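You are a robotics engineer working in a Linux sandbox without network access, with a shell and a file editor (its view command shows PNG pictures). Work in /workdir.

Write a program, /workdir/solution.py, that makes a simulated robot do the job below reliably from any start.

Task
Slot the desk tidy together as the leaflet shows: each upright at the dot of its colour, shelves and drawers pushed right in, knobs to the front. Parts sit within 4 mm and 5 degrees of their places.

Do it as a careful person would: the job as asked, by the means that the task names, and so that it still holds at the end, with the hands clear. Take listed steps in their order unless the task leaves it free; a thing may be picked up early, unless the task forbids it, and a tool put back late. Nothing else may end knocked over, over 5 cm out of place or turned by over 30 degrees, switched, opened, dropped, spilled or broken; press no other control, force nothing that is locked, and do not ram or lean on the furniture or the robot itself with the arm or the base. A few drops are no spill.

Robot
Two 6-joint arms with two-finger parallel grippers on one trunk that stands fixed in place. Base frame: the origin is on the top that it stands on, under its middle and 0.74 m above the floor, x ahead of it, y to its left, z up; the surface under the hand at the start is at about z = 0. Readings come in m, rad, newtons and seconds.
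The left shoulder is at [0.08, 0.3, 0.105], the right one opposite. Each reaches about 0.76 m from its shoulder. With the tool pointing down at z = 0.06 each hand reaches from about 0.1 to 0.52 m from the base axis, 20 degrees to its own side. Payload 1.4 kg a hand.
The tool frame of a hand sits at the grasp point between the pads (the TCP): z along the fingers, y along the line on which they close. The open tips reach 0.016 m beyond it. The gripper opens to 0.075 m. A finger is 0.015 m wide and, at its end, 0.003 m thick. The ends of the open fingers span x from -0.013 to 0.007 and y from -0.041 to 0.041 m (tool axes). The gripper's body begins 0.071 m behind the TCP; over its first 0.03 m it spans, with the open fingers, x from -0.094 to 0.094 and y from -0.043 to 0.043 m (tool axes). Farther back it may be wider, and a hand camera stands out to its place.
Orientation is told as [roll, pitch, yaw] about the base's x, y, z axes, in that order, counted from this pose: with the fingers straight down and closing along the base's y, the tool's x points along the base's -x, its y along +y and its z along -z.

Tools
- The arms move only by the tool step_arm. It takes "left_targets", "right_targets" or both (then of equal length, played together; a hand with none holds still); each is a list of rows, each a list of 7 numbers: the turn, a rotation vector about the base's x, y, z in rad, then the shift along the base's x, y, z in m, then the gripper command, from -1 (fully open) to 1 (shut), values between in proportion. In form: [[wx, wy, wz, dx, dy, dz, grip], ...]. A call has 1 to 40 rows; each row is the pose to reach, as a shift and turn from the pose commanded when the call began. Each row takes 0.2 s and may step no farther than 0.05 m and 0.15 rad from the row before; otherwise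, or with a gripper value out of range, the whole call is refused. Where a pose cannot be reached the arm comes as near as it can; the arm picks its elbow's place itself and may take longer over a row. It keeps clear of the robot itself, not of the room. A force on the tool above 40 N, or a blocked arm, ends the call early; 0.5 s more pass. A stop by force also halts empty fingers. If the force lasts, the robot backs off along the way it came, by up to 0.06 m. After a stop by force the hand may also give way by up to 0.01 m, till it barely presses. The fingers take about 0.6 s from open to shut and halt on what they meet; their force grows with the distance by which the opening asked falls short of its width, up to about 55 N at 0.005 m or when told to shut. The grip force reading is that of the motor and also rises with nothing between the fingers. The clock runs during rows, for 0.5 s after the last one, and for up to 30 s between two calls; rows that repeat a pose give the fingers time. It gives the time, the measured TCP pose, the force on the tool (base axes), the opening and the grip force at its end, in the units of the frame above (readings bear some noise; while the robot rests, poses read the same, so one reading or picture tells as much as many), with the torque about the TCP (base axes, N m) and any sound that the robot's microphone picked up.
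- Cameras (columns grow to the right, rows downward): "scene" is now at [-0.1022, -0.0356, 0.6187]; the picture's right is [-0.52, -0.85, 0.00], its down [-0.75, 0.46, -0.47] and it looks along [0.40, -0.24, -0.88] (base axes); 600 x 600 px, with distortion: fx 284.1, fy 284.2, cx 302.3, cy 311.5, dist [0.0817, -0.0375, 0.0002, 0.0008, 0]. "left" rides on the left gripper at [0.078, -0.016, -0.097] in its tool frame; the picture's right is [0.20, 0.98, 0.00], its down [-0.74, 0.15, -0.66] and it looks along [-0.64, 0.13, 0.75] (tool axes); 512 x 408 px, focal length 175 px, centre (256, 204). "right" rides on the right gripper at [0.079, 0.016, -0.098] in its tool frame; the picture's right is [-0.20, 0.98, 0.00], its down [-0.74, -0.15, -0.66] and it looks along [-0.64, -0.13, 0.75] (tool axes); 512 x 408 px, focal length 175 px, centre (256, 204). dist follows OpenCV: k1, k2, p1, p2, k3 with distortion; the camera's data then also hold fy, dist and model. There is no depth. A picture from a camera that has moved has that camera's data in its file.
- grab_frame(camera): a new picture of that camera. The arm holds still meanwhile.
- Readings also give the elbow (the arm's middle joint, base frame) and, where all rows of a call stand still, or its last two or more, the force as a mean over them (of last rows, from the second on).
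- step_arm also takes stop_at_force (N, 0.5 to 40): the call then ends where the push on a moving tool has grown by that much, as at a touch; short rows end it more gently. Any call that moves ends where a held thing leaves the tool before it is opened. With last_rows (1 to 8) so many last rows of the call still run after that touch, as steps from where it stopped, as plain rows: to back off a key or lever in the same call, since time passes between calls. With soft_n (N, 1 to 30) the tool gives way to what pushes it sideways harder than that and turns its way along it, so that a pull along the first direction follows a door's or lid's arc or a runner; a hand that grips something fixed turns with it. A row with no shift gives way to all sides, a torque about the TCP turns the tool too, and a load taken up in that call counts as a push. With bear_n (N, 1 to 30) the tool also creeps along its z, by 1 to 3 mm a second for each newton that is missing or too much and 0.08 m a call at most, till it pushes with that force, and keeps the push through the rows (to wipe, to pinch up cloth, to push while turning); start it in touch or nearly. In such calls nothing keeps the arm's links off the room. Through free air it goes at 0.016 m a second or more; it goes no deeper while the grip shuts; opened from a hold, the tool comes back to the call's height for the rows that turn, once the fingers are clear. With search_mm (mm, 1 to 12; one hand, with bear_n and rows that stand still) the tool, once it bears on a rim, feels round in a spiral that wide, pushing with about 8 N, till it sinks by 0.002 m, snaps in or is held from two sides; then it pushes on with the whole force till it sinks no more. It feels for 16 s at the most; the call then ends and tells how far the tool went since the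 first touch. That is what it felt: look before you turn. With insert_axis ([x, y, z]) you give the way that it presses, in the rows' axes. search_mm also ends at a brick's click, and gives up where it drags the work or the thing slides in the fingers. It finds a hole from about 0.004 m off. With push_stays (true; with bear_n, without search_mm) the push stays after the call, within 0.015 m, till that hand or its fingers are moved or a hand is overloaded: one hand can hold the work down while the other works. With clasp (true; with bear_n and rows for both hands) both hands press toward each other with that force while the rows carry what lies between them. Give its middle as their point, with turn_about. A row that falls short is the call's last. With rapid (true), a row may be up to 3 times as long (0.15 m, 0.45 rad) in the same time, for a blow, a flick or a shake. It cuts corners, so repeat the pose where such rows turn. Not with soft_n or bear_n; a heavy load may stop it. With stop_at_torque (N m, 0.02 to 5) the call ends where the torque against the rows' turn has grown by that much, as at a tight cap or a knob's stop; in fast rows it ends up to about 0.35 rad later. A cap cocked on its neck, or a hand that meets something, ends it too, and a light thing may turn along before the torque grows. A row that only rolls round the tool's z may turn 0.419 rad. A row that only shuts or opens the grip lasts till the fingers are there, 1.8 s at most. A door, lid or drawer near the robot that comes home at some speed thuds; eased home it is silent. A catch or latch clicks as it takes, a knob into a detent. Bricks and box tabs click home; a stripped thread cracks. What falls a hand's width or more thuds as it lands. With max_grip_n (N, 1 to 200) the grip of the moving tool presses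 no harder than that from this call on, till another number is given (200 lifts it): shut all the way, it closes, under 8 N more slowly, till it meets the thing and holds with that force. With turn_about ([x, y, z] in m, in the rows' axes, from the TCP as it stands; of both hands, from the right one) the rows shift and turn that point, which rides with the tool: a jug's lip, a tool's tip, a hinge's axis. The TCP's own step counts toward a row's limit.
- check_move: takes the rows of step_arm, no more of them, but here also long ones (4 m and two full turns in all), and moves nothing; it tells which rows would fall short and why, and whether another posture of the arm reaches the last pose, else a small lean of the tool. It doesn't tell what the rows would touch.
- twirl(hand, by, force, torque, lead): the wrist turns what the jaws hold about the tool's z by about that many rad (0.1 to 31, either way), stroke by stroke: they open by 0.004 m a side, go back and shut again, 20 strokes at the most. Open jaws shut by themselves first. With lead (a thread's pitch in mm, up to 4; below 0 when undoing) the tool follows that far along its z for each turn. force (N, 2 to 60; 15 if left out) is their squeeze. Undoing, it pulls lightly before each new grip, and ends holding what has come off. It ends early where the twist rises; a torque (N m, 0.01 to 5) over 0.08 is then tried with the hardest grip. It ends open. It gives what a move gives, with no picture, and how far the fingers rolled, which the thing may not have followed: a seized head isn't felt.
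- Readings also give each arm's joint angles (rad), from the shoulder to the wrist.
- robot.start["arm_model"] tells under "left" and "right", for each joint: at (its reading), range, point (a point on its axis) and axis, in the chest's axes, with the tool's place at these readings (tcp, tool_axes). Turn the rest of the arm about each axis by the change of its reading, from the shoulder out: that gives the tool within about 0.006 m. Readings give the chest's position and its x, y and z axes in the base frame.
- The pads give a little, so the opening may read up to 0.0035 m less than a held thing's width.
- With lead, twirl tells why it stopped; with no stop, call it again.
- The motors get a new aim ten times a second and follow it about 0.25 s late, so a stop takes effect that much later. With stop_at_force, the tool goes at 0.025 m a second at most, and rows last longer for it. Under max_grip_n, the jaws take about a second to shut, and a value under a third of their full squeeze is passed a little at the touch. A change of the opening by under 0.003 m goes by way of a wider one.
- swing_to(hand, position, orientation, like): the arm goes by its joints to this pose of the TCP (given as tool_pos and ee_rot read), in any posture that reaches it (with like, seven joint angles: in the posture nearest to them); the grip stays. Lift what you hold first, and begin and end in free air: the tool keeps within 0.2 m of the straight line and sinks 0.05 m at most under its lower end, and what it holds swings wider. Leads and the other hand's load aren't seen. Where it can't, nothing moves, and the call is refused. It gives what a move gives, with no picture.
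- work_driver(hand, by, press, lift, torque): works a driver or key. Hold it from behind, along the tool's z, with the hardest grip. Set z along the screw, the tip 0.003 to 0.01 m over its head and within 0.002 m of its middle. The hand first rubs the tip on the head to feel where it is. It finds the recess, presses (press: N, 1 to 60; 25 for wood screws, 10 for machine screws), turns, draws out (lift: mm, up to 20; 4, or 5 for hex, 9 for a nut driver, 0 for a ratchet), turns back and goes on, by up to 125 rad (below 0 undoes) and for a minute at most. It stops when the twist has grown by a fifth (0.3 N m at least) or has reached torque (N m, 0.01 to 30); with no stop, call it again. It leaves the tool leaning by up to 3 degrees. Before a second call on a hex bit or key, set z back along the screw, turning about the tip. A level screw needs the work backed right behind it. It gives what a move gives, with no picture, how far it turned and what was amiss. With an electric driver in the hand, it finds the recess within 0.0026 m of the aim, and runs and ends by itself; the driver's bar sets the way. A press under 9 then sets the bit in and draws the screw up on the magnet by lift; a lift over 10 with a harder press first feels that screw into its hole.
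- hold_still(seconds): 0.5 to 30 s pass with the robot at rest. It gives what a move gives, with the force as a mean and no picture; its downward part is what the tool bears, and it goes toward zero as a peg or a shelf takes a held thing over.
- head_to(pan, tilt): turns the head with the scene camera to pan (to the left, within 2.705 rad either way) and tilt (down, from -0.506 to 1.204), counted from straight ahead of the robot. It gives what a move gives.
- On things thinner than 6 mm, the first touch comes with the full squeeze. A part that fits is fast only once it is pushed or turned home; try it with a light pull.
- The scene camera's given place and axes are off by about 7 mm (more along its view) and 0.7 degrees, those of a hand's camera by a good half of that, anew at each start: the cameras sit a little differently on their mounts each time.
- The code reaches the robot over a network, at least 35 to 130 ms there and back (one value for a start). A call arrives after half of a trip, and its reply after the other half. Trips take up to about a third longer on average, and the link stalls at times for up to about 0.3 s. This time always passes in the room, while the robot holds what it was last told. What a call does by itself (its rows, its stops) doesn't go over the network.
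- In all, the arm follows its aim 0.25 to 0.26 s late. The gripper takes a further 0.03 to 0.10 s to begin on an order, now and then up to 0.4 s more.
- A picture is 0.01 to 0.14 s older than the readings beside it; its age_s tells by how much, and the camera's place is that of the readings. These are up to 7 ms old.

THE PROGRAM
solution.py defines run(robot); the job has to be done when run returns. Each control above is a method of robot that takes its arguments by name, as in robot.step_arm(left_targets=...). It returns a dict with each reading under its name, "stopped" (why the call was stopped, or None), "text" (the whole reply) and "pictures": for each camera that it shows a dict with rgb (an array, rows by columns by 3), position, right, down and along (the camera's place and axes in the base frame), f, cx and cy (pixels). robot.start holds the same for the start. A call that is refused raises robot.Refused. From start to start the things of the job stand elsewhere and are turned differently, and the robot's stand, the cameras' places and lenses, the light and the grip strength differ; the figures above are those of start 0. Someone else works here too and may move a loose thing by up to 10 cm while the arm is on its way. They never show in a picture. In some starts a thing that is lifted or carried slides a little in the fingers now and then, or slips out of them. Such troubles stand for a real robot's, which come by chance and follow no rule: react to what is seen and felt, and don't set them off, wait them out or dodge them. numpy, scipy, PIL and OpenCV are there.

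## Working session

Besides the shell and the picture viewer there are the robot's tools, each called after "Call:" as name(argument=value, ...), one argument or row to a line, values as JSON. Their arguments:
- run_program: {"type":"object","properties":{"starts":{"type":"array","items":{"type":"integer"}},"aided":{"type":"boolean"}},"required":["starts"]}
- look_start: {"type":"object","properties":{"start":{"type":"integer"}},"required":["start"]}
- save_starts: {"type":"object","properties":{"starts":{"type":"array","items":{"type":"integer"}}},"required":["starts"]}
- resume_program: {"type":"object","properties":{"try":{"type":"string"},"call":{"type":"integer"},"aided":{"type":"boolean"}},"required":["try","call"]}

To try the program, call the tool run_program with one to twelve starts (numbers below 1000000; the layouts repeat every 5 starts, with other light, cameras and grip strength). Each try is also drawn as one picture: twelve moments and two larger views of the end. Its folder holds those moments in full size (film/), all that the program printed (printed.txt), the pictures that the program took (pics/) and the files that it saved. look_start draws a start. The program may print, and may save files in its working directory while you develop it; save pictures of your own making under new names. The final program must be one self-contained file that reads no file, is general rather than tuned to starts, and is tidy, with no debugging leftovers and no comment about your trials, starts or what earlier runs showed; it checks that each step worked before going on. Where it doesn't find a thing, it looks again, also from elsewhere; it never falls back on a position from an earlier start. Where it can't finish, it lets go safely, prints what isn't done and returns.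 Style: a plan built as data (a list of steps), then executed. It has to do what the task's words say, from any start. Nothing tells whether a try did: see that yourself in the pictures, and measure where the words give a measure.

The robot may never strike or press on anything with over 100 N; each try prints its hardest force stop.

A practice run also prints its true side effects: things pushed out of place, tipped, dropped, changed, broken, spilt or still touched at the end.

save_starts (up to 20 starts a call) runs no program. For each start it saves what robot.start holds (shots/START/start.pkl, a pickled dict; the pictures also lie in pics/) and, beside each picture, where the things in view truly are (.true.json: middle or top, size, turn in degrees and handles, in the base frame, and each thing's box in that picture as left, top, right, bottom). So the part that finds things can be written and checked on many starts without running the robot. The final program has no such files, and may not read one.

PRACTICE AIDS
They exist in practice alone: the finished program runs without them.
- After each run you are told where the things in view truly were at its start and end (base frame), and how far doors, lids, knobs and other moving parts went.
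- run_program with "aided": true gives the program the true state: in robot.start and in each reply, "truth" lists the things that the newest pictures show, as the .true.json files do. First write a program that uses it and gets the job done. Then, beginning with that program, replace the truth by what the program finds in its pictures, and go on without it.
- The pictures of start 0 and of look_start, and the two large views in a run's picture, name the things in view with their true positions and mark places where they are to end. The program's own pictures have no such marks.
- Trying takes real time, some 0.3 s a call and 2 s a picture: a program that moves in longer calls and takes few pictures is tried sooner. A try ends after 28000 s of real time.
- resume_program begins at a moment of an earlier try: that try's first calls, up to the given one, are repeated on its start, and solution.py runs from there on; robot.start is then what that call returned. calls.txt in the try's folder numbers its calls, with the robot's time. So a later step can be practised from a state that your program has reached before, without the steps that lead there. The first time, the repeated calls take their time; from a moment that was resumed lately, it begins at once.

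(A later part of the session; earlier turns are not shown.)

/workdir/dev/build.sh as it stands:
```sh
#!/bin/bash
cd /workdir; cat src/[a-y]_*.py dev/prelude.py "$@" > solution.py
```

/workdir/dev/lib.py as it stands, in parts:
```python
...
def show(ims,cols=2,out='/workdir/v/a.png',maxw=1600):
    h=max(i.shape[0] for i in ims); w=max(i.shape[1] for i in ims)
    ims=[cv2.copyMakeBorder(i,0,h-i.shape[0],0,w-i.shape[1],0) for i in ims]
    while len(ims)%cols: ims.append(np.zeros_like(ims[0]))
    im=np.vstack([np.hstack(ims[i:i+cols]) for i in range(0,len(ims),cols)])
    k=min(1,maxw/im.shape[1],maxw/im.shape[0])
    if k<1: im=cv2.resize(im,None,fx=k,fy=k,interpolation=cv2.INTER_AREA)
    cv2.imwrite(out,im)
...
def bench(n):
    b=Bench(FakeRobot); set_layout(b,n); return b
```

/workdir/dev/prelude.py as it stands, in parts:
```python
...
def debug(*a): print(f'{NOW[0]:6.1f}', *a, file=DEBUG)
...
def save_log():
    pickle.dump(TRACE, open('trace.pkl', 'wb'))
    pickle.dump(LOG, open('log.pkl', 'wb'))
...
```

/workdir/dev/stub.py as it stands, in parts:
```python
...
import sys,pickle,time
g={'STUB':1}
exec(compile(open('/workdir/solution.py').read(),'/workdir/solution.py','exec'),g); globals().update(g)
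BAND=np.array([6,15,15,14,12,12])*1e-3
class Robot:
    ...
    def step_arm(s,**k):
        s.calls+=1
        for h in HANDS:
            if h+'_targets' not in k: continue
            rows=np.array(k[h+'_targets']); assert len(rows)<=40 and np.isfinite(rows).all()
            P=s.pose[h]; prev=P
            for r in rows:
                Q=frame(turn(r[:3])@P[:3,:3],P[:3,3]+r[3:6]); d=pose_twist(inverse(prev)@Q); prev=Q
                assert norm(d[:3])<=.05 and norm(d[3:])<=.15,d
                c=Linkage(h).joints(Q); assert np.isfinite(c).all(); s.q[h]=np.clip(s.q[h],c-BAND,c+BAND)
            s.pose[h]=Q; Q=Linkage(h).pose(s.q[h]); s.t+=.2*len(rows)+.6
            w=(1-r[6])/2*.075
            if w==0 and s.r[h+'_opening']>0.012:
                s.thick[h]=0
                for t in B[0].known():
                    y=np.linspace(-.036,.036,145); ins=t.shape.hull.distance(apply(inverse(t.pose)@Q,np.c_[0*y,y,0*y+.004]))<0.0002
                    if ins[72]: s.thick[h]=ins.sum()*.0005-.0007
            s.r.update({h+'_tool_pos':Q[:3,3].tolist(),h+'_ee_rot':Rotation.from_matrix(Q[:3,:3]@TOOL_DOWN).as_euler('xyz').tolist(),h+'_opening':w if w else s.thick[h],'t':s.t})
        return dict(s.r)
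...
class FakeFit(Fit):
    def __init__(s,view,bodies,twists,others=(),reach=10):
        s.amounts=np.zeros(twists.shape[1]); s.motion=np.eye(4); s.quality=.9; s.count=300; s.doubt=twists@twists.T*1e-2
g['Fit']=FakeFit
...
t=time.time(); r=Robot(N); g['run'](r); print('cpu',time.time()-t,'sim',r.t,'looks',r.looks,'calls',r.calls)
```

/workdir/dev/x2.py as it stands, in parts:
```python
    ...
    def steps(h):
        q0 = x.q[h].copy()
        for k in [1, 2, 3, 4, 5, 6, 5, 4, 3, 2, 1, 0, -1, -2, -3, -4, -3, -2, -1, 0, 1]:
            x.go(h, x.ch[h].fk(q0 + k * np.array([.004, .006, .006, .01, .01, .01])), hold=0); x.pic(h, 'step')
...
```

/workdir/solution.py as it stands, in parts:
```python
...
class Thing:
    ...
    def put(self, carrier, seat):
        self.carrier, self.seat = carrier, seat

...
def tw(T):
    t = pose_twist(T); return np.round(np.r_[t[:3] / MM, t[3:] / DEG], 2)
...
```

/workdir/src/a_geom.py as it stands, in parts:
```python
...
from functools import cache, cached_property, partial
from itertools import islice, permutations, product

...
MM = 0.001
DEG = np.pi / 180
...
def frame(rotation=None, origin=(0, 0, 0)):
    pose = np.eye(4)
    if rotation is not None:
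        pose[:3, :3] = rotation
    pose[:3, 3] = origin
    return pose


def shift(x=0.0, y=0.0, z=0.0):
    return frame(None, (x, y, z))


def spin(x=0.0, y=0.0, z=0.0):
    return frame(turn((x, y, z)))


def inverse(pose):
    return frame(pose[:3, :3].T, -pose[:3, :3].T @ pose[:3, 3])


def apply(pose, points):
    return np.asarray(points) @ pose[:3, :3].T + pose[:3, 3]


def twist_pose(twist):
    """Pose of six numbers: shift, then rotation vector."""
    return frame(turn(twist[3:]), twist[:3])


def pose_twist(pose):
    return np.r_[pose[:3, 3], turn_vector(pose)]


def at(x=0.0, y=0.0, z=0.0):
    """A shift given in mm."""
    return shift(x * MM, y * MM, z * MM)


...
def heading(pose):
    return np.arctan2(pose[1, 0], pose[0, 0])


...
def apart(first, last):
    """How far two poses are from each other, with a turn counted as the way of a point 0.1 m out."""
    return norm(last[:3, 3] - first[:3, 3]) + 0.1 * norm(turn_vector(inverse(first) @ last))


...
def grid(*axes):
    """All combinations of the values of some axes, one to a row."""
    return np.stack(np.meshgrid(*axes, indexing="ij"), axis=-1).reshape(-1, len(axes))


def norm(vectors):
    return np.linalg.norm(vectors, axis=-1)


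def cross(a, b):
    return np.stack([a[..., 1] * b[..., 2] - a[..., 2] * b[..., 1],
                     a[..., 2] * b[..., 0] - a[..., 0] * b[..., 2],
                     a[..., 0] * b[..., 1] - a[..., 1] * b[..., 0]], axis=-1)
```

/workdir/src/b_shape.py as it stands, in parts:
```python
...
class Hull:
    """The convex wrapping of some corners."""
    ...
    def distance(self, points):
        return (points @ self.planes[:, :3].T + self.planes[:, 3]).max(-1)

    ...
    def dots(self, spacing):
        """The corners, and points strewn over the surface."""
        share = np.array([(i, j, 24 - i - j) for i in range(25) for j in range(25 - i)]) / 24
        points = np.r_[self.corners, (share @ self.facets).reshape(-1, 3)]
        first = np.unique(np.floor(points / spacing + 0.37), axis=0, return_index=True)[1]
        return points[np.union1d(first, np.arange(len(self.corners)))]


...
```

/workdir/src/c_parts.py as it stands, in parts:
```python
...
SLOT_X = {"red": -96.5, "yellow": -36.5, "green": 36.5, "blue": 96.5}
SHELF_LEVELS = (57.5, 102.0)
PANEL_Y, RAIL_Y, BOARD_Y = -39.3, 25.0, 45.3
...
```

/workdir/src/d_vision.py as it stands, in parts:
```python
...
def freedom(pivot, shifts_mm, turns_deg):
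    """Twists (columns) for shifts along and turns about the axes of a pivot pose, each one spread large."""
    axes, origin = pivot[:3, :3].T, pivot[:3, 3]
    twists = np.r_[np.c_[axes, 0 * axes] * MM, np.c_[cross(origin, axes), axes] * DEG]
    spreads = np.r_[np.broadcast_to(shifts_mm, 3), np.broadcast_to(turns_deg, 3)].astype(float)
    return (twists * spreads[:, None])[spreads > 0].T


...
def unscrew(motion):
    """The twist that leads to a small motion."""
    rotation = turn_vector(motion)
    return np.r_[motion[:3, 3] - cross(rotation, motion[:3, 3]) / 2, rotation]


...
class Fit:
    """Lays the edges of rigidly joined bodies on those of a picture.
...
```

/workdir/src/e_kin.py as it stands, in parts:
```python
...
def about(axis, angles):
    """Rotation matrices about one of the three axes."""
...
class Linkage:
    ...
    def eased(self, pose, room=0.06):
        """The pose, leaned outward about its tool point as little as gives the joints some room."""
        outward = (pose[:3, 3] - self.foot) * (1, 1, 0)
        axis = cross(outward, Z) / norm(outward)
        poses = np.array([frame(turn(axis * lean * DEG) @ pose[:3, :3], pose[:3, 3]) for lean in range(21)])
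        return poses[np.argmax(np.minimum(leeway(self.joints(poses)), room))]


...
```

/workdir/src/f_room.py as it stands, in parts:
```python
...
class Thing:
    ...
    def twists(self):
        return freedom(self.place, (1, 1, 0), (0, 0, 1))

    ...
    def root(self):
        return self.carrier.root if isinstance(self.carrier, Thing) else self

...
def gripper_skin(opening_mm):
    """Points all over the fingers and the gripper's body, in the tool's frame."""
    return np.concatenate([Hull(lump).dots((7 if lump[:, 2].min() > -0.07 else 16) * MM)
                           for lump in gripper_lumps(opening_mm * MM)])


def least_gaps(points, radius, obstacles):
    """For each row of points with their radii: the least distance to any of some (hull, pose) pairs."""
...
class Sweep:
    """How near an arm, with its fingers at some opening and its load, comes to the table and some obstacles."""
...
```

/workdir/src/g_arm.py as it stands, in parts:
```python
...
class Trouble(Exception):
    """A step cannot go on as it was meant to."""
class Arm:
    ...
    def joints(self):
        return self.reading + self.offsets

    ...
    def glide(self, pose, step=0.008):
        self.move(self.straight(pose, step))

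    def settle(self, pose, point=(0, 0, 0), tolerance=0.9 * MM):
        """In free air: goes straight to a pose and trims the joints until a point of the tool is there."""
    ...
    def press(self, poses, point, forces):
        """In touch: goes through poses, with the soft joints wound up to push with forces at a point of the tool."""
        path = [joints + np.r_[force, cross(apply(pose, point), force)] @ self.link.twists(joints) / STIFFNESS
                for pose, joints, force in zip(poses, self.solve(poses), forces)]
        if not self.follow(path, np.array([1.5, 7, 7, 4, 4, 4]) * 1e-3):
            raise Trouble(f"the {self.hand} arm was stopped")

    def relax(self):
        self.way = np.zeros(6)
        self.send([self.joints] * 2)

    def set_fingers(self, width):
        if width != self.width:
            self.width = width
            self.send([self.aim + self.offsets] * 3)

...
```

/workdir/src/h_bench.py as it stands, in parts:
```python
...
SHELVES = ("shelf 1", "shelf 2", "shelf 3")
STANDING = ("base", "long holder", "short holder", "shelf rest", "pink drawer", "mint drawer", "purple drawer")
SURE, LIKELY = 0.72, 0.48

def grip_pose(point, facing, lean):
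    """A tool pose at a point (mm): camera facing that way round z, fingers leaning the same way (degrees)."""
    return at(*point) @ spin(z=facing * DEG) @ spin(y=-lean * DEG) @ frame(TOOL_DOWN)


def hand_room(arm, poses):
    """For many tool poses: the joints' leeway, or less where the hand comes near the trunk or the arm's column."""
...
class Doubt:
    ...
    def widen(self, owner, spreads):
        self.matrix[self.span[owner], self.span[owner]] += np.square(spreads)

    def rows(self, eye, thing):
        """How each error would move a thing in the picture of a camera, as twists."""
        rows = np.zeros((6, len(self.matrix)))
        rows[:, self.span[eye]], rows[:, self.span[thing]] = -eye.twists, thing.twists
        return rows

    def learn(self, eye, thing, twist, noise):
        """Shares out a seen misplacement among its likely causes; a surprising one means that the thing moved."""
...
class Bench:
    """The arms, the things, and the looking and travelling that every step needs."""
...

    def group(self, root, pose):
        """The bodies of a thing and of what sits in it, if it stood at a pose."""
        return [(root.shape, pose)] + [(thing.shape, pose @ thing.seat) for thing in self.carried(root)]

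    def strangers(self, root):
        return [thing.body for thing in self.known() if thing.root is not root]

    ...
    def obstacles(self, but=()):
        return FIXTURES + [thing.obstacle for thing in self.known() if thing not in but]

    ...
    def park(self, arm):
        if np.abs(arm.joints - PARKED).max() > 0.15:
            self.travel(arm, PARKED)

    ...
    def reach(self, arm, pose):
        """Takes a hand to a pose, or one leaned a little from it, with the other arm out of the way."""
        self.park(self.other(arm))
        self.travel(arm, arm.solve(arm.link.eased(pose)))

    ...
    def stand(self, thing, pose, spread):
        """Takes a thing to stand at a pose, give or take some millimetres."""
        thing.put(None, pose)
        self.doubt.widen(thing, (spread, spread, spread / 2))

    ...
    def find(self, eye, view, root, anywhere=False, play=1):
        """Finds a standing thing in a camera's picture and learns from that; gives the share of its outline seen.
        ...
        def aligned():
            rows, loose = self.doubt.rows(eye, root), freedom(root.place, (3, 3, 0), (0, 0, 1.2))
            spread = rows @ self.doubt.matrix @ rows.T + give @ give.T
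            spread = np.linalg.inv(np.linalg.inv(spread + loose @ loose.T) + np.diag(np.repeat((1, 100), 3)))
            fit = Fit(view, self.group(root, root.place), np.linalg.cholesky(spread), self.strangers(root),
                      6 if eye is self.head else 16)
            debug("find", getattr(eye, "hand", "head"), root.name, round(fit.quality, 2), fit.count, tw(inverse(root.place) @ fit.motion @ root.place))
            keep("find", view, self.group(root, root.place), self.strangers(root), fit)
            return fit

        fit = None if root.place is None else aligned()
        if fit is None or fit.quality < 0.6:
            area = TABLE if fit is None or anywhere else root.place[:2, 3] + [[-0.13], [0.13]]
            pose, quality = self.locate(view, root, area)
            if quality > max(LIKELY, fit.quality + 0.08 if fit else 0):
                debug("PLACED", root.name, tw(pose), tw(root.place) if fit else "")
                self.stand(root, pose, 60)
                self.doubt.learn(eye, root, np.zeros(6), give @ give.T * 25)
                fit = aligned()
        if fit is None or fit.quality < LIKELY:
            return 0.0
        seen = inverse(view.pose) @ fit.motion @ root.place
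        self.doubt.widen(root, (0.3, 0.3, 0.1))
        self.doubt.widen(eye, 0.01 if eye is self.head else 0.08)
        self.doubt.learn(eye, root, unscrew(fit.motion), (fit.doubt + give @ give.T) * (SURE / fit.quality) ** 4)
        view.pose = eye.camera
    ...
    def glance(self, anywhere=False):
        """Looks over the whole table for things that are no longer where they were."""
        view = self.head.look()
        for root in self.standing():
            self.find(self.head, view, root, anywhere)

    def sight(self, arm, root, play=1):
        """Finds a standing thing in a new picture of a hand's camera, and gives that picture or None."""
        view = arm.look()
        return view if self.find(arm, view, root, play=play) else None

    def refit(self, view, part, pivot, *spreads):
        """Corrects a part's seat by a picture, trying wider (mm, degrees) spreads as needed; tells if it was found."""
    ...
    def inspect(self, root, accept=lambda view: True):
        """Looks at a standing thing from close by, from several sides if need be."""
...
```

```bash
cd /workdir && python3 - <<'E'
def edit(p,*pairs):
    s=open(p).read()
    for a,b in pairs:
        assert s.count(a)==1,(p,a,s.count(a)); s=s.replace(a,b)
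    open(p,'w').write(s)
edit('src/h_bench.py',
 ('''            spread = rows @ self.doubt.matrix @ rows.T + give @ give.T
            spread = np.linalg.inv(np.linalg.inv(spread + loose @ loose.T) + np.diag(np.repeat((1, 100), 3)))
''','''            spread = rows @ self.doubt.matrix @ rows.T + give @ give.T + loose @ loose.T
'''),
 ('self.doubt.learn(eye, root, np.zeros(6), give @ give.T * 25)','self.doubt.learn(eye, root, unscrew(pose @ inverse(root.place)), give @ give.T * 25)'),
 ('SURE, LIKELY = 0.72, 0.48','SURE, LIKELY = 0.72, 0.44'))
E
cat > src/j_kinds.py <<'E'
# ---------------------------------------------------------------- how each kind of part is held and fitted

@dataclass(frozen=True, eq=False)
class Kind:
    """Lengths are in mm and angles in degrees; poses and points are in the part's own frame.

    end is the middle of the end that goes in first, with x across the part's thickness, y along the end and
    z the way in. half is that end's half size, and depth the way from the slot's mouth to home.
    """

    grips: list
    opening: float
    thickness: float
    lift: float
    end: np.ndarray = None
    half: tuple = (0, 0)
    depth: float = 0
    least_hold: float = 0
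    run_up: float = 6
    corners: tuple = ((1, 1), (-1, -1), (1, -1), (-1, 1))
    tilt: tuple = (6, 0)
    inset: tuple = (3, 0)
    push_at: tuple = None
    spare_grips: tuple = ()


def end_frame(point, across, way):
    return at(*point) @ frame(np.c_[across, cross(way, across), way])


def plate_grips(*rows):
    """Grips from above on a plate that faces y, looking along it either way: (offset, height, lean)."""
    return [grip_pose((side * x, 0, z), 90 - 90 * side, lean) for x, z, lean in rows for side in (1, -1)]


def tip_grips(y, z, leans):
    """Grips across x, looking along y, told by where the fingertips come."""
    return [grip_pose((0, y, z), 90, lean) @ at(z=-16) for lean in leans]


BASE = Kind([grip_pose((0, -3, 24), facing, lean) for lean in (0, 15, 30, -15) for facing in (90, -90)], 69, 64, 25)
BOARD = Kind(plate_grips(*[(x, 108, lean) for lean in (12, 0, 25, 38, -12) for x in (-10, -45)]), 24, 6, 26,
             end_frame((0, 0, 6), Y, -Z), (3, 80), 14, 14, tilt=(6, 1.5), inset=(3, 3), push_at=(0, 0, 124))
UPRIGHT = Kind([grip_pose((0, y, z), facing, lean) for y, z, facing, lean in (
    (-8, 122, 90, 12), (-8, 124, 90, 0), (-12, 118, 90, 25), (-15, 115, 90, 37), (-20, 110, 90, 50), (-25, 105, 90, 62),
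    (8, 126, -90, 0), (8, 126, -90, 15), (8, 126, -90, 30))], 24, 9, 26,
    end_frame((0, -3, 6), X, -Z), (4.5, 33), 14, 14, corners=((1, 1), (-1, 1)), tilt=(6, 3), inset=(3, 2), push_at=(0, 9, 148))
RAIL = Kind(plate_grips(*[(0, 50, lean) for lean in (15, 0, 30, 45)], *[(-60, 32, lean) for lean in (30, 45, 15, 55)]), 24, 6, 26,
            end_frame((0, 0, 14), Y, -Z), (3, 100), 14, 12, run_up=20, tilt=(6, 0.3), push_at=(0, 0, 66))
PANEL = Kind(plate_grips((0, 58, 25), (-10, 60, 15), (0, 58, 35), (-22, 68, 0), (0, 58, 45)), 22, 6, 26,
             end_frame((0, 0, 0), Y, -Z), (3, 35), 103, 25, run_up=8, corners=((1, 1), (1, -1)), tilt=(2, 0), push_at=(0, 0, 62))
SHELF = Kind(tip_grips(-39, -3, (25, 15, 35, 5, 45)), 72, 57, 22, end_frame((0, 45, 3), -Z, Y), (3, 28.5), 90, 22,
             corners=((1, 1), (1, -1)), tilt=(7, 0), push_at=(0, -45, 3), spare_grips=tip_grips(38, -3, (0, -15, 15, -30)))
DRAWER = Kind(tip_grips(-32, 8, (25, 35, 15, 45, 5)), 68, 49, 22, end_frame((0, 44, 17.5), -Z, Y), (17.5, 24.5), 89, 34,
              corners=((1, 1), (1, -1)), tilt=(2, 4), inset=(2, 2.5), push_at=(0, -56, 18),
              spare_grips=tip_grips(0, 8, (0, 20, -20, 40)))


@dataclass(frozen=True, eq=False)
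class Step:
    """One line of the plan: an action, and for a part: which ones would do, their kind and the home in the base."""

    title: str
    action: object
    parts: tuple = ()
    kind: Kind = None
    home: np.ndarray = None

    @cached_property
    def mouth(self):
        """Where the part's leading end enters, in the base's frame."""
        return self.home @ self.kind.end @ at(z=-self.kind.depth)

    def seat(self, depth, corner=(0, 0)):
        """The part's pose in the base at some depth, tilted so that a corner leads."""
        tilt = np.multiply(self.kind.tilt, corner) * DEG
        return self.mouth @ at(z=depth) @ spin(tilt[1], -tilt[0]) @ inverse(self.kind.end)

    @cached_property
    def earlier(self):
        """The steps that have put their parts in before this one."""
        return [step for step in PLAN[:PLAN.index(self)] if step.parts]


E
cat > src/k_choose.py <<'E'
# ---------------------------------------------------------------- choosing hands, grips and places

@dataclass(eq=False)
class Hold:
    """A hand and its grip on a part; for a part that is to be fitted, how deep it can be held."""

    arm: Arm
    part: Thing
    grip: np.ndarray
    depth: float = 0


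def built_before(bench, step):
    """What stands in the base when a step comes up, in the base's frame."""
    return [(bench.base.shape.hull, np.eye(4))] + [(bench.things[done.parts[0]].shape.hull, done.home) for done in step.earlier]


@cache
def held_depths(bench, step):
    """For each grip: how far the part can go in before the fingers, opened a little, would meet the tidy."""
    kind, depths = step.kind, np.r_[0:step.kind.depth:2, step.kind.depth]
    skin, found = gripper_skin(kind.thickness + 8), []
    for grip in kind.grips:
        gaps = least_gaps(np.array([apply(step.seat(depth) @ grip, skin) for depth in depths]), 0, built_before(bench, step))
        found.append(np.r_[-1, depths][np.argmin(np.r_[gaps, 0] > 2.5 * MM)])
    return found


def standing_poses(pose, kind):
    return np.stack([pose, at(z=kind.lift) @ pose], axis=-3)


def fitting_poses(step, depth):
    """The part's seats that the hand has to reach: tilted before the mouth, and as deep as it is held."""
    return np.array([step.seat(-step.kind.run_up, corner) for corner in step.kind.corners[:2]] + [step.seat(depth)])


def room_at(arm, grip, poses):
    return hand_room(arm, poses @ grip).min(-1)


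def is_clear(bench, hold, kind, poses, margin, but=()):
    """Whether the open hand stays off everything else at some poses of the part."""
    sweep = Sweep(hold.arm, bench.obstacles([hold.part, *but]), kind.opening * MM)
    return sweep.gaps(hold.arm.link.joints(poses @ hold.grip)).min() > margin


def takings(bench, part, kind, grips, pose, but=()):
    """The room that each hand has with each grip to take a part from a pose; negative where it cannot."""
    poses, rooms = standing_poses(pose, kind), np.zeros((2, len(grips)))
    for (a, arm), (g, grip) in product(enumerate(bench.arms), enumerate(grips)):
        rooms[a, g] = room_at(arm, grip, poses)
        if rooms[a, g] > 0 and not is_clear(bench, Hold(arm, part, grip), kind, poses, MM, but):
            rooms[a, g] = -1
    return rooms


def fittings(bench, step, bases):
    """The room that each hand has with each grip to fit a part, for some poses of the base."""
    kind = step.kind
    return np.array([[room_at(arm, grip, bases[:, None] @ fitting_poses(step, depth)) - (depth < kind.least_hold)
                      for grip, depth in zip(kind.grips, held_depths(bench, step))] for arm in bench.arms])


def merit(taking, fitting):
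    """How good each hand and grip is (first two axes); above zero where it will do."""
    rank = np.arange(fitting.shape[1])[:, None] / fitting.shape[1]
    return np.minimum(np.minimum(taking[..., None] + 0.06 * np.sign(taking[..., None]), fitting) - 0.02, 0.25) * (1 - 0.3 * rank)


def best_hold(bench, step, parts, anywhere=False):
    """The best way to take one of some parts from where it stands (or from anywhere) into its place."""
    kind, options = step.kind, []
    fitting = fittings(bench, step, bench.base.pose[None])
    for part in parts:
        taking = np.ones(fitting.shape[:2]) if anywhere else takings(bench, part, kind, kind.grips, part.pose)
        options += [(score, Hold(bench.arms[a], part, kind.grips[g], held_depths(bench, step)[g]))
                    for (a, g, _), score in np.ndenumerate(merit(taking, fitting)) if score > 0]
    for score, hold in sorted(options, key=lambda option: -option[0]):
        if is_clear(bench, hold, kind, bench.base.pose @ fitting_poses(step, hold.depth)[:2], 4 * MM):
            debug("hold", step.title, hold.part.name, hold.arm.hand, [g is hold.grip for g in kind.grips].index(True), hold.depth, round(score, 2))
            return hold
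    return None


def table_poses(rows):
    """Poses on the table for rows of x, y and heading."""
    poses = np.tile(np.eye(4), (len(rows), 1, 1))
    poses[:, :3, :3], poses[:, :2, 3] = about(2, rows[:, 2]), rows[:, :2]
    return poses


def gaps_round(bench, poses, points, but):
    """How far some points of a thing would stay from everything else, for each of some poses."""
    return least_gaps(points @ poses[:, :3, :3].transpose(0, 2, 1) + poses[:, None, :3, 3], 0, bench.obstacles(but))


WORKING_AREA = Hull(np.r_[grid((-111, 111), (-58, 58), (0, 20)), grid((-105, 105), [-150], (25, 60))] * MM)


def stopovers(bench, part, kind):
    """Free places, as (carrier, seat), where a part can be put down and taken up anew."""
    if kind is SHELF:
        places = [(bench.things["shelf rest"], at(x, 0, 14)) for x in (-88, 0, 88)]
        places += [(bench.things[name], at(x, y, 20)) for name, y in (("long holder", -33), ("short holder", -28))
                   for x in (-45, 0, 45)]
        return [(carrier, seat) for carrier, seat in places
                if gaps_round(bench, (carrier.pose @ seat)[None], part.shape.hull.dots(0.01), [part, carrier])[0] > 0.015]
    if kind is DRAWER:
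        poses = table_poses(grid(np.arange(0.15, 0.47, 0.02), np.arange(-0.6, 0.6, 0.02), np.arange(-135, -44, 22.5) * DEG))
        poses = poses[gaps_round(bench, poses, part.shape.hull.dots(0.02), [part]) > 0.025]
        return [(None, pose) for pose in poses[WORKING_AREA.distance(apply(inverse(bench.base.pose), poses[:, :3, 3])) > 0.07]]
    return []


def best_stopover(bench, step, parts):
    """A hold, a carrier and a seat by way of which one of some parts can get to its place."""
    kind, options = step.kind, []
    grips, fitting = [*kind.grips, *kind.spare_grips], fittings(bench, step, bench.base.pose[None])
    for part in parts:
        places = stopovers(bench, part, kind)
        if not places:
            continue
        poses = np.array([seat if carrier is None else carrier.pose @ seat for carrier, seat in places])
        there = np.array([[room_at(arm, grip, standing_poses(poses, kind)) for grip in grips] for arm in bench.arms])
        onward = np.minimum(there[:, :len(kind.grips)], fitting).max((0, 1))
        score = np.minimum(np.minimum(takings(bench, part, kind, grips, part.pose)[..., None] + 0.03, there), onward)
        score = np.minimum(score, 0.25) * (1 - 0.5 * norm(poses[:, :3, 3] - part.pose[:3, 3]))
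        options += [(score[a, g, p], Hold(bench.arms[a], part, grips[g]), places[p], poses[p]) for a, g, p in np.argwhere(score > 0.03)]
    for score, hold, place, pose in sorted(options, key=lambda option: -option[0])[:60]:
        with supposing(bench):
            hold.part.put(*place)
            if is_clear(bench, hold, kind, standing_poses(pose, kind), MM) and best_hold(bench, step, [hold.part]):
                debug("stopover", hold.part.name, hold.arm.hand, round(score, 2), tw(pose))
                return hold, *place
    return None


@contextmanager
def supposing(bench):
    """Lets things be moved in thought only."""
    before = [(thing, dict(vars(thing))) for thing in bench.things.values()]
    try:
        yield
    finally:
        for thing, state in before:
            vars(thing).update(state)


def fingertip_pushes(bench, step, part, depth):
    """Hands and tool poses (in the part's frame) with which the shut fingertips can push it from a depth to home."""
    kind, way, options = step.kind, step.kind.end[:3, 2], []
    seats = np.array([step.seat(depth - 12), step.seat((depth + kind.depth) / 2), step.seat(kind.depth + 1)])
    level = abs(way[2]) < 0.5
    for facing, lean, roll in product(range(0, 360, 30), range(0, 61, 10), (0, 45, -45, 90, -90)):
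        tool = grip_pose(kind.push_at - 5 * Z * level, facing, lean) @ spin(z=roll * DEG) @ at(z=-16)
        tip = apply(tool, grid((-6, 6), (-3, 3), [16]) * MM)
        tool = shift(*way * (np.dot(kind.push_at, way) * MM - (tip @ way).max())) @ tool
        for arm in bench.arms:
            room = room_at(arm, tool, bench.base.pose @ seats)
            if room > 0.04:
                options.append((min(room, 0.2) + 0.15 * tool[:3, 2] @ way - 0.0004 * abs(roll), arm, tool))
    for score, arm, tool in sorted(options, key=lambda option: -option[0]):
        shank = gripper_skin(0)[gripper_skin(0)[:, 2] < 0]
        if part.shape.hull.distance(apply(tool, shank)).min() > -MM and \
                Sweep(arm, bench.obstacles([part]), 0).gaps(arm.link.joints(bench.base.pose @ seats @ tool)).min() > 2 * MM:
            debug("push", arm.hand, round(score, 2), tool[:3, 2], tool[:3, 0])
            yield arm, tool


def rehearse(bench, steps, pose):
    """Whether all steps could be done with the base at a pose."""
    with supposing(bench):
        bench.base.put(None, pose)
        for step in steps:
            parts = bench.loose(step.parts)
            hold = best_hold(bench, step, parts)
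            if hold is None and best_stopover(bench, step, parts):
                hold = best_hold(bench, step, parts, anywhere=True)
            if hold is None:
                debug("rehearsal fails", step.title, tw(pose))
                return False
            hold.part.put(bench.base, step.home)
            if hold.depth < step.kind.depth and not any(fingertip_pushes(bench, step, hold.part, hold.depth)):
                debug("rehearsal fails to push", step.title, tw(pose))
                return False
    return True


def best_base_pose(bench, steps):
    """A hold on the base and a free pose for it at which the hands have most room for the steps."""
    base, now = bench.base, bench.base.pose
    poses = table_poses(grid(np.arange(0.22, 0.44, 0.015), now[1, 3] + np.arange(-0.3, 0.3, 0.015), np.arange(-135, -35, 7.5) * DEG))
    gaps = gaps_round(bench, poses, WORKING_AREA.dots(0.02), [base])
    poses, gaps = poses[gaps > 0.012], gaps[gaps > 0.012]
    carrying = np.minimum(takings(bench, base, BASE, BASE.grips, now)[..., None],
                          [[room_at(arm, grip, standing_poses(poses, BASE)) for grip in BASE.grips] for arm in bench.arms])
    carrying = merit(np.ones(carrying.shape[:2]), carrying).reshape(-1, len(poses))
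    scores, gone = [], [base]
    for step in steps:
        fitting, parts = fittings(bench, step, poses), [bench.things[name] for name in step.parts]
        direct = np.max([merit(takings(bench, part, step.kind, step.kind.grips, part.pose, gone), fitting) for part in parts], (0, 1, 2))
        scores.append(np.maximum(direct, 0.6 * fitting.max((0, 1)).clip(max=0.25) - 0.03) if step.kind.spare_grips else direct)
        gone += parts
    total = np.min(scores, axis=0) + 0.3 * np.mean(scores, axis=0) + np.minimum(gaps, 0.03)
    total -= 0.15 * np.array([apart(now, pose) for pose in poses]) + (carrying.max(0) < 0.02)
    tried = []
    for index in np.argsort(-total)[:400]:
        if len(tried) < 12 and total[index] > -0.1 and all(apart(poses[index], pose) > 0.025 for pose in tried):
            tried.append(poses[index])
            debug("base pose", tw(poses[index]), round(total[index], 3), round(gaps[index], 3), np.array(scores)[:, index])
            if rehearse(bench, steps, poses[index]):
                a, g = divmod(carrying[:, index].argmax(), len(BASE.grips))
                return Hold(bench.arms[a], base, BASE.grips[g]), poses[index]
    raise Trouble("there is no place for the base at which the hands reach all parts")


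E
python3 - <<'E'
p='/workdir/src/h_bench.py'; s=open(p).read()
s=s.replace('''    def group(self, root, pose):''','''    def loose(self, names):
        """Those of some parts that are not in the tidy yet."""
        return [self.things[name] for name in names if self.things[name].carrier is not self.base]

    def group(self, root, pose):''')
open(p,'w').write(s)
p='/workdir/src/a_geom.py'; s=open(p).read()
s='from contextlib import contextmanager\n'+s
open(p,'w').write(s)
E
```

```text
(no output)
```

```bash
cd /workdir && cat > src/l_handle.py <<'E'
# ---------------------------------------------------------------- taking up and putting down

def over(hold, clearance):
    """The tool's pose straight over its grip, with the fingertips some mm above the part."""
    rise = hold.part.shape.bounds[1, 2] - hold.grip[2, 3] + (16 + clearance) * MM
    return hold.arm.link.eased(shift(z=rise) @ hold.part.pose @ hold.grip)


def check_grip(hold, kind):
    if abs(hold.arm.opening / MM - kind.thickness + 0.7) > 2.5:
        debug("grip", hold.arm.opening)
        raise Trouble(f"the {hold.part.name} is not between the fingers")


def refit_held(bench, hold, view):
    """Learns from a picture how a part sits in the fingers."""
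    return bench.refit(view, hold.part, hold.arm.pose, ((1.5, 0.4, 1.5), (0.5, 1.5, 0.5)), ((6, 0.5, 6), (0.7, 8, 0.7)))


def pick(bench, hold, kind):
    """Takes a part up; tells False, with nothing touched, if it is no longer where the hold was chosen for."""
    arm, part, root, expected = hold.arm, hold.part, hold.part.root, hold.part.pose
    arm.set_fingers(kind.opening * MM)
    bench.reach(arm, over(hold, 35))
    if not bench.sight(arm, root):
        bench.inspect(root)
        return False
    if apart(expected, part.pose) > 0.025:
        return False
    arm.glide(over(hold, 8))
    view = bench.sight(arm, root)
    if not view or apart(expected, part.pose) > 0.03:
        return False
    if part is not root and not bench.refit(view, part, part.pose, ((1, 1, 0.3), (0.7, 0.7, 0.7)), ((4, 4, 1), (2, 2, 3))):
        raise Trouble(f"the {part.name} is not in the {root.name}")
    arm.settle(over(hold, 6), tolerance=1.3 * MM)
    arm.glide(part.pose @ hold.grip, 0.005)
    arm.set_fingers(0)
    check_grip(hold, kind)
    astray = pose_twist(inverse(arm.pose) @ part.pose @ hold.grip)
    debug("gripped", part.name, tw(twist_pose(astray)), arm.opening)
    part.put(arm, twist_pose(astray * (1, 0, 1, 0, 1, 0)) @ inverse(hold.grip))
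    lifted = at(z=kind.lift) @ arm.pose
    arm.glide(lifted, 0.004)
    arm.settle(lifted, tolerance=4 * MM)
    bench.doubt.widen(root, (1, 1, 0.3))
    check_grip(hold, kind)
    if not refit_held(bench, hold, arm.look()):
        raise Trouble(f"the {part.name} does not show in the hand")
    return True


def release(bench, hold, kind, carrier, seat):
    """Opens the fingers round a part that now sits in a carrier or on the table, and lifts them clear."""
    arm, part = hold.arm, hold.part
    arm.relax()
    if carrier is None:
        bench.stand(part, seat, 4)
    else:
        part.put(carrier, seat)
    arm.set_fingers(min(kind.thickness + 10, kind.opening) * MM)
    top = apply(part.pose, part.shape.hull.corners)[:, 2].max()
    arm.glide(arm.link.eased(shift(z=top + 26 * MM - arm.pose[2, 3]) @ arm.pose), 0.006)


def set_down(bench, hold, kind, carrier, seat):
    arm, part = hold.arm, hold.part

    def tool(height):
        return at(z=height) @ (seat if carrier is None else carrier.pose @ seat) @ inverse(part.seat)

    bench.reach(arm, tool(kind.lift))
    check_grip(hold, kind)
    view = arm.look()
    refit_held(bench, hold, view)
    if carrier is not None:
        bench.find(arm, view, carrier)
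    arm.settle(arm.link.eased(tool(kind.lift - 5)), tolerance=2 * MM)
    arm.glide(tool(-4), 0.003)
    release(bench, hold, kind, carrier, seat)
    bench.sight(arm, part.root)


def place_base(bench, step):
    """Carries the base to where both hands can work on it."""
    for _ in range(4):
        hold, pose = best_base_pose(bench, [step for step in PLAN if bench.loose(step.parts)])
        if pick(bench, hold, BASE):
            set_down(bench, hold, BASE, None, pose)
            return
    raise Trouble("the base cannot be taken up")


E
cat > src/m_tuck.py <<'E'
# ---------------------------------------------------------------- fitting a part

class Tuck:
    """Works a held part into its slot, tilted so that one corner goes in first and finds the walls.

    The state tells where that corner is from its place at the mouth (u across, v along, w inward; mm), how the
    part is turned about it (degrees), and how it pushes (N). u and v count toward the walls at that corner.
    """

    def __init__(self, bench, hold, step, corner):
        self.bench, self.hold, self.step, self.kind = bench, hold, step, step.kind
        self.signs = np.array([*corner, 1])
        self.turn_signs = np.array([corner[1], -corner[0], -corner[0] * corner[1]]) * DEG
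        self.corner = at(*np.multiply(self.kind.half, corner))
        self.state = dict(u=-self.kind.inset[0], v=-self.kind.inset[1], w=-self.kind.run_up, skew=self.kind.tilt[1],
                          tilt=self.kind.tilt[0], yaw=0.4 * self.kind.tilt[1] * (self.kind is BOARD), push_u=0, push_v=0, push_w=0)

    @property
    def mouth(self):
        return self.bench.base.pose @ self.step.mouth @ self.corner

    @property
    def measured(self):
        twist = pose_twist(inverse(self.mouth) @ self.hold.part.pose @ self.kind.end @ self.corner)
        return np.r_[twist[:3] * self.signs / MM, twist[3:] / self.turn_signs]

    def tool(self, values):
        pose = twist_pose(np.r_[values[:3] * self.signs * MM, values[3:6] * self.turn_signs])
        return self.mouth @ pose @ inverse(self.hold.part.seat @ self.kind.end @ self.corner)

    def values(self, **changes):
        return np.array(list({**self.state, **changes}.values()), float)

    def look(self, play):
        view = self.bench.sight(self.hold.arm, self.bench.base, play)
        check_grip(self.hold, self.kind)
        return bool(view) and refit_held(self.bench, self.hold, view)

    def hover(self):
        arm, lead = self.hold.arm, self.hold.part.seat @ self.kind.end @ self.corner
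        for back in (4, 0):
            arm.settle(self.tool(self.values(w=self.state["w"] - back)), lead[:3, 3], (1 + back / 2) * MM)
            if not self.look(1):
                raise Trouble("the base does not show under the hand")
        arm.settle(self.tool(self.values()), lead[:3, 3])
        peek(self, "hover", 1)

    def go(self, rows, at_corner=True, wiggle=0.0, **changes):
        """Goes to a changed state in some rows, pushing at the corner or at the middle of the end."""
        path = np.linspace(self.values(), self.values(**changes), rows + 1)[1:]
        phase = np.arange(1, rows + 1) * 2 * np.pi / 6
        path[:, 3:6] += wiggle * np.c_[np.sin(phase / 2) * 0.5, np.sin(phase), np.sin(phase / 1.5) * 0.6]
        self.state.update(changes)
        point = self.hold.part.seat @ self.kind.end @ (self.corner if at_corner else np.eye(4))
        self.hold.arm.press([self.tool(values) for values in path], point[:3, 3],
                            (path[:, 6:] * self.signs) @ self.mouth[:3, :3].T)

    def deeper(self, most, by=2.5):
        return min(self.measured[2] + by, most)

    def enter(self):
        """Tries to get the leading end in; tells whether a picture shows it inside."""
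        self.go(3 + int(self.kind.run_up / 2), w=1.0, push_w=1.5)
        peek(self, "touch")
        self.go(8, u=0.5, push_u=1.5)
        peek(self, "slide")
        self.go(5, tilt=1.5, w=self.deeper(5), push_w=2.5, push_u=1.0)
        peek(self, "untilt")
        self.go(6, v=0.3, push_v=1.2, yaw=-self.state["yaw"], w=self.deeper(7))
        peek(self, "sweep")
        self.go(12, False, 1.0, skew=0, tilt=0, yaw=0, u=0, v=0, push_u=0.5, push_v=0.5, push_w=3.5, w=self.deeper(9))
        self.look(3)
        peek(self, "level", 0)
        return self.measured[2] - self.kind.half[1] * self.measured[3] * DEG > 3

    def work_in(self):
        """Pushes the part on as deep as it can be held, rocking it where it sticks; tells whether it got there."""
        goal = self.hold.depth
        for rock in (0, 1, 1.5, 2):
            rows = max(12 * bool(rock), 4 + int((goal - self.measured[2]) / 2))
            self.go(rows, False, rock, w=goal, push_u=0, push_v=0, push_w=3 + 2 * rock)
            self.look(3)
            peek(self, "work in", 0)
            if self.measured[2] > goal - 1.5:
                return True
        return False

    def back_out(self):
        arm, depth = self.hold.arm, self.measured[2]
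        arm.relax()
        arm.glide(shift(*self.mouth[:3, 2] * -(max(depth, 0) + self.kind.run_up + 4) * MM) @ arm.pose, 0.003)
        self.bench.doubt.widen(self.bench.base, (2, 2, 0.7))


def tuck_in(bench, hold, step):
    """Brings a held part to its slot and in, trying other corners as needed."""
    kind, arm = step.kind, hold.arm
    tucks = (Tuck(bench, hold, step, corner) for corner in islice(cycle(kind.corners), 8))
    for attempt, tuck in enumerate(tucks):
        debug("== tuck", hold.part.name, attempt, tuck.signs)
        if attempt == 0:
            bench.reach(arm, tuck.tool(tuck.values(w=-kind.run_up - 15)))
            if not tuck.look(1):
                raise Trouble("the base does not show under the hand")
        tuck.hover()
        if tuck.enter() and tuck.work_in() and not again(tuck, attempt):
            release(bench, hold, kind, bench.base, step.seat(hold.depth))
            return
        tuck.back_out()
    raise Trouble(f"the {hold.part.name} does not go in")


def seen_depth(bench, arm, part, step):
    """How deep a part sits in its slot, by a new picture of a hand's camera; None if it does not show."""
    view = bench.sight(arm, bench.base)
    if view and bench.refit(view, part, part.pose @ step.kind.end, ((0.5, 0.5, 3), 0.7), ((1, 1, 20), 1.5)):
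        debug("seen", part.name, tw(inverse(step.home) @ part.seat))
        return (inverse(step.mouth) @ part.seat @ step.kind.end)[2, 3] / MM
    return None


def push_home(bench, arm, part, step):
    """Pushes a part that is partly in with the shut fingertips until it is seen to be home."""
    kind, way = step.kind, step.kind.end[:3, 2]
    for force in (1, 2, 3, 4, 5):
        depth = seen_depth(bench, arm, part, step)
        if depth is None:
            bench.inspect(bench.base)
            raise Trouble(f"the {part.name} does not show in the tidy")
        if depth > kind.depth - 1.5:
            return
        arm, tool = next(fingertip_pushes(bench, step, part, depth), (None, None))
        if arm is None:
            raise Trouble(f"the fingers cannot get at the {part.name}")
        arm.set_fingers(0)
        bench.reach(arm, bench.base.pose @ step.seat(depth - 12) @ tool)
        depth = seen_depth(bench, arm, part, step) or depth
        arm.settle(bench.base.pose @ step.seat(depth - 6) @ tool, tolerance=1.3 * MM)
        depths = np.r_[depth - 4:kind.depth:2.5, [kind.depth + 1] * 3]
        arm.press([bench.base.pose @ step.seat(level) @ tool for level in depths], 16 * MM * Z,
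                  np.outer(np.minimum(np.arange(len(depths)) / 4, 1) * force, bench.base.pose[:3, :3] @ way))
        reached = (inverse(bench.base.pose @ step.mouth) @ arm.pose @ inverse(tool) @ kind.end)[2, 3] / MM
        debug("pushed", part.name, round(depth, 1), round(reached, 1), arm.force)
        part.seat = step.seat(np.clip(reached, depth, kind.depth))
        bench.doubt.widen(bench.base, (2, 2, 0.7))
        arm.glide(arm.link.eased(bench.base.pose @ step.seat(reached - 25) @ tool), 0.005)
    raise Trouble(f"the {part.name} does not go right in")


def fetch(bench, step):
    """Takes up a part for a step, by way of another place if no hand can take it straight to the tidy."""
    for _ in range(6):
        parts = bench.loose(step.parts)
        hold = best_hold(bench, step, parts)
        if hold is not None:
            if pick(bench, hold, step.kind):
                return hold
            continue
        stopover = best_stopover(bench, step, parts)
        if stopover is None:
            raise Trouble(f"no hand can bring the {parts[0].name} to its place")
        hold, carrier, seat = stopover
        if pick(bench, hold, step.kind):
            set_down(bench, hold, step.kind, carrier, seat)
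    raise Trouble(f"the {step.parts[0]} cannot be taken up")


def fit_part(bench, step):
    bench.glance()
    hold = fetch(bench, step)
    tuck_in(bench, hold, step)
    push_home(bench, hold.arm, hold.part, step)
    bench.park(hold.arm)


E
cat > src/n_run.py <<'E'
# ---------------------------------------------------------------- the plan

def fitting(title, parts, kind, home):
    return Step(title, fit_part, parts, kind, home)


PLAN = [
    Step("find the parts", survey),
    Step("set the base down within reach", place_base),
    fitting("stand the back board in the base", ("back board",), BOARD, at(y=BOARD_Y)),
    *[fitting(f"stand the {colour} upright at its dot", (colour + " upright",), UPRIGHT, at(x)) for colour, x in SLOT_X.items()],
    fitting("slot the panda rail over the uprights", ("panda rail",), RAIL, at(0, RAIL_Y, 120)),
    fitting("slide the lemon panel down the middle", ("lemon panel",), PANEL, at(0, PANEL_Y, 20)),
    fitting("push in the left shelf", SHELVES, SHELF, at(-66.5, -3, SHELF_LEVELS[0] + 0.3)),
    fitting("push in the lower right shelf", SHELVES, SHELF, at(66.5, -3, SHELF_LEVELS[0] + 0.3)),
    fitting("push in the upper right shelf", SHELVES, SHELF, at(66.5, -3, SHELF_LEVELS[1] + 0.3)),
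    fitting("push in the pink drawer", ("pink drawer",), DRAWER, at(-66.5, -3, 20)),
    fitting("push in the mint drawer", ("mint drawer",), DRAWER, at(66.5, -3, 20)),
    fitting("push in the purple drawer", ("purple drawer",), DRAWER, at(66.5, -3, SHELF_LEVELS[0] + 6.1)),
]


def run(robot):
    bench = Bench(robot)
    for number, step in enumerate(PLAN):
        try:
            debug("STEP", step.title)
            step.action(bench, step)
        except (Trouble, robot.Refused) as trouble:
            print(f"Stopped: {trouble}. Not done:", "; ".join(step.title for step in PLAN[number:]))
            return
    print("The desk tidy is together.")
E
sed -i 's/import islice, permutations/import cycle, islice, permutations/' src/a_geom.py
cat > dev/e4.py <<'E'
PEEK = False
def peek(t, tag, play=None):
    a = t.hold.arm; F = t.mouth[:3, :3].T @ a.force * t.signs; m = t.measured; seen = ''
    if PEEK and play != 0:
        with supposing(t.bench):
            view = a.look(); b = t.bench; r = b.base
            fit = Fit(view, b.group(r, r.pose), freedom(view.pose, 2, 0.6), b.strangers(r), 8)
            r.seat = fit.motion @ r.pose
            refit_held(b, t.hold, view); seen = t.measured
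    debug(f'  > {tag:8s}', m, 'F', F.round(1), 'seen', seen)
def again(t, attempt): return False
_run = run
def run(robot):
    try: _run(robot)
    finally: save_log()
E
python3 - <<'E'
p='/workdir/dev/stub.py'; s=open(p).read()
s=s.replace("g={'STUB':1}","import types\nmod=types.ModuleType('sol'); sys.modules['sol']=mod; g=mod.__dict__; g['STUB']=1")
s=s.replace("globals().update(g)","globals().update({k:v for k,v in g.items() if not k.startswith('__')})")
s=s.replace("s.doubt=twists@twists.T*1e-2","s.doubt=twists@twists.T*1e-2")
open(p,'w').write(s)
E
dev/build.sh dev/e4.py; cd dev; time python3 stub.py 3 > /tmp/s3.txt 2>&1; grep -E "STEP|hold|base pose|rehears|stopover|push|Stopped|cpu|Error|File|together" /tmp/s3.txt | cut -c1-200 | head -70
```

```text
   0.0 STEP find the parts
  18.4 PLACED long holder [421. 387.   0.   0.   0. -90.] 
  18.4   learn long holder 0 0.0
  18.4 find head long holder 0.9 300 [0. 0. 0. 0. 0. 0.]
  18.4   learn long holder 0 0.0
  18.4 PLACED short holder [ 235. -119.    0.    0.    0.  -73.] 
  18.4   learn short holder 0 0.0
  18.4 find head short holder 0.9 300 [0. 0. 0. 0. 0. 0.]
  18.4   learn short holder 0 0.0
  24.2 find right short holder 0.9 300 [0. 0. 0. 0. 0. 0.]
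  24.2   learn short holder 0 0.0
  37.2 STEP set the base down within reach
  37.2 base pose [295.  144.    0.    0.    0.  -67.5] 0.121 0.026 [0.06 0.21 0.13 0.23 0.23 0.11 0.15 0.15 0.21 0.22 0.11 0.06 0.18]
  37.2 hold stand the back board in the base back board left 6 14 0.06
  37.2 hold stand the red upright at its dot red upright right 5 14 0.21
  37.2 hold stand the yellow upright at its dot yellow upright right 3 14 0.13
  37.2 hold stand the green upright at its dot green upright right 3 14 0.22
  37.2 hold stand the blue upright at its dot blue upright right 2 14 0.23
  37.2 hold slot the panda rail over the uprights panda rail left 4 14 0.11
  37.2 hold slide the lemon panel down the middle lemon panel left 0 84 0.15
  37.2 push left 0.35 [ 0.15 -0.09 -0.98] [-0.85  0.49 -0.17]
  37.2 hold push in the left shelf shelf 1 left 1 44 0.15
  37.2 push right 0.31 [ 0.    0.77 -0.64] [-0.   -0.64 -0.77]
  37.2 hold push in the lower right shelf shelf 2 left 3 24 0.2
  37.2 stopover shelf 2 left 0.24 [203.2  490.74  14.     0.     0.   -77.  ]
  37.2 hold push in the lower right shelf shelf 2 left 3 24 0.2
  37.2 push right 0.31 [-0.43  0.75 -0.5 ] [ 0.25 -0.43 -0.87]
  37.2 hold push in the upper right shelf shelf 3 left 1 68 0.22
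  37.2 stopover shelf 3 left 0.23 [203.2  490.74  14.     0.     0.   -77.  ]
  37.2 hold push in the upper right shelf shelf 3 left 1 68 0.22
  37.2 push right 0.33 [ 0.    0.87 -0.5 ] [-0.   -0.5  -0.87]
  37.2 hold push in the pink drawer pink drawer right 0 40 0.22
  37.2 stopover pink drawer right 0.23 [ 270. -280.    0.   -0.   -0. -135.]
  37.2 hold push in the pink drawer pink drawer right 0 40 0.22
  37.2 push right 0.3 [ 0.    0.77 -0.64] [-0.   -0.64 -0.77]
  37.2 hold push in the mint drawer mint drawer right 0 40 0.1
  37.2 stopover mint drawer right 0.11 [ 210. -400.    0.    0.    0.  -45.]
  37.2 hold push in the mint drawer mint drawer left 0 40 0.14
  37.2 push right 0.3 [-0.38  0.66 -0.64] [ 0.32 -0.56 -0.77]
  37.2 hold push in the purple drawer purple drawer right 2 46 0.18
  37.2 push right 0.31 [-0.43  0.75 -0.5 ] [ 0.25 -0.43 -0.87]
Stopped: the base is not between the fingers. Not done: set the base down within reach; stand the back board in the base; stand the red upright at its dot; stand the yellow upright at its dot; stand t
cpu 8.454626321792603 sim 46.60000000000001 looks 5 calls 15
real	0m8.958s
user	0m8.152s
sys	0m0.937s
```

```bash
cd /workdir/dev && sed -i 's/if ins\[72\]: s.thick\[h\]=ins.sum()\*.0005-.0007/if ins[72]: s.thick[h]=.0634 if t.name=="base" else ins.sum()*.0005-.0007/' stub.py && cat > m20.py <<'E'
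exec(open('/workdir/dev/lib.py').read())
def debug(*a): pass
np.set_printoptions(precision=2,suppress=True,linewidth=200)
for n in range(5):
    b=bench(n); print('layout',n)
    for nm in SHELVES: print(' ',nm,takings(b,b.things[nm],SHELF,SHELF.grips+SHELF.spare_grips,b.things[nm].pose)[0], takings(b,b.things[nm],SHELF,SHELF.grips+SHELF.spare_grips,b.things[nm].pose)[1].max().round(2))
    for c in ('pink','mint','purple'): t=b.things[c+' drawer']; print(' ',c,takings(b,t,DRAWER,DRAWER.grips+DRAWER.spare_grips,t.pose)[1])
for s in PLAN[2:]: print(s.title,held_depths(b,s))
E
python3 m20.py
```

```text
layout 0
  shelf 1 [-0.2  -0.15 -0.19 -0.08 -0.29  0.27  0.36  0.14  0.44] 0.27
  shelf 2 [ 0.15  0.17  0.02  0.2  -0.14  0.41  0.46  0.31  0.39] 0.34
  shelf 3 [ 0.17  0.26  0.06  0.32 -0.1   0.34  0.31  0.33  0.24] 0.49
  pink [0.6  0.55 0.62 0.47 0.56 0.45 0.67 0.1  0.55]
  mint [ 0.66  0.87  0.45  0.91  0.2  -1.    0.5  -1.    0.98]
  purple [ 0.03  0.44 -1.    0.69 -1.   -1.   -1.   -1.    0.44]
layout 1
  shelf 1 [0.05 0.07 0.04 0.1  0.03 0.22 0.27 0.18 0.13] -1.0
  shelf 2 [-0.28 -0.24 -0.29 -0.18 -0.3   0.1  -1.   -1.   -1.  ] -1.0
  shelf 3 [-0.01 -0.03 -1.   -0.06 -0.06  0.23 -1.    0.13 -1.  ] -1.0
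  pink [-0.12 -0.12 -0.12 -0.12 -0.12 -0.01 -0.12  0.16 -0.12]
  mint [0.26 0.19 0.32 0.26 0.28 0.28 0.26 0.35 0.21]
  purple [ 0.57 -1.    0.62 -1.    0.55  0.38  0.72 -0.14  0.54]
layout 2
  shelf 1 [0.19 0.19 0.18 0.2  0.17 0.23 0.29 0.22 0.05] -1.0
  shelf 2 [-0.16 -0.16 -0.17 -0.09 -0.17  0.26 -1.    0.15 -1.  ] -1.0
  shelf 3 [-0.1  -0.11 -0.1  -0.06 -0.09  0.29 -1.    0.18 -1.  ] -1.0
  pink [-0.13 -0.13 -0.13 -0.12 -0.1   0.06 -0.07  0.24 -0.13]
  mint [-0.1  -0.09 -0.1  -0.09 -0.1  -0.04 -0.1   0.13 -0.1 ]
  purple [ 0.32 -1.    0.37 -1.    0.44  0.47  0.47  0.05 -1.  ]
layout 3
  shelf 1 [0.25 0.26 0.24 0.28 0.23 0.35 0.29 0.33 0.05] -1.0
  shelf 2 [-0.09 -0.08 -0.1  -0.07 -0.11  0.2  -1.    0.1  -1.  ] -1.0
  shelf 3 [-0.18 -0.12 -0.17 -0.06 -0.16  0.28 -1.    0.18 -1.  ] -1.0
  pink [-0.15 -0.15 -0.15 -0.15 -0.13  0.04 -0.1   0.21 -0.15]
  mint [-0.24 -0.23 -0.19 -0.22 -0.13  0.02 -0.1   0.17 -0.18]
  purple [-1.   -1.   -1.   -1.   -1.    0.37 -1.   -0.1  -1.  ]
layout 4
  shelf 1 [ 0.33  0.32  0.36  0.29  0.32  0.34 -1.    0.33 -1.  ] -1.0
  shelf 2 [-1.   -1.   -1.    0.03 -1.    0.05 -1.    0.02 -1.  ] -1.0
  shelf 3 [-0.26 -0.24 -0.23 -0.18 -0.52 -0.02  0.11 -0.12  0.2 ] -1.0
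  pink [-0.1  -0.1  -0.11 -0.1  -0.05  0.12 -0.02  0.29 -0.1 ]
  mint [ 0.17  0.13  0.26  0.2   0.22  0.19  0.2  -1.    0.12]
  purple [ 0.8   0.76  0.67  0.61 -1.   -1.   -1.   -1.    0.8 ]
stand the back board in the base [14, 14, 14, 14, 14, 14, 14, 14, 14, 14, 14, 14, 14, 14, 14, 14, 14, 14, 14, 14]
stand the red upright at its dot [14, 14, 14, 14, 14, 14, 14, 14, 14]
stand the yellow upright at its dot [14, 14, 14, 14, 14, 14, 14, 14, 14]
stand the green upright at its dot [14, 14, 14, 14, 14, 14, 14, 14, 14]
stand the blue upright at its dot [14, 14, 14, 14, 14, 14, 14, 14, 14]
slot the panda rail over the uprights [14, 14, 14, 14, 14, 14, 14, 14, 14, 14, 14, 14, 14, 14, 10, 10]
slide the lemon panel down the middle [84, 82, 86, 82, 66, 66, 82, 82, 56, 56]
push in the left shelf [58, 44, 70, 24, 76]
push in the lower right shelf [58, 44, 70, 24, 76]
push in the upper right shelf [72, 68, 74, 62, 76]
push in the pink drawer [40, 58, 16, 68, -1]
push in the mint drawer [40, 58, 16, 68, -1]
push in the purple drawer [56, 64, 46, 68, 32]
```

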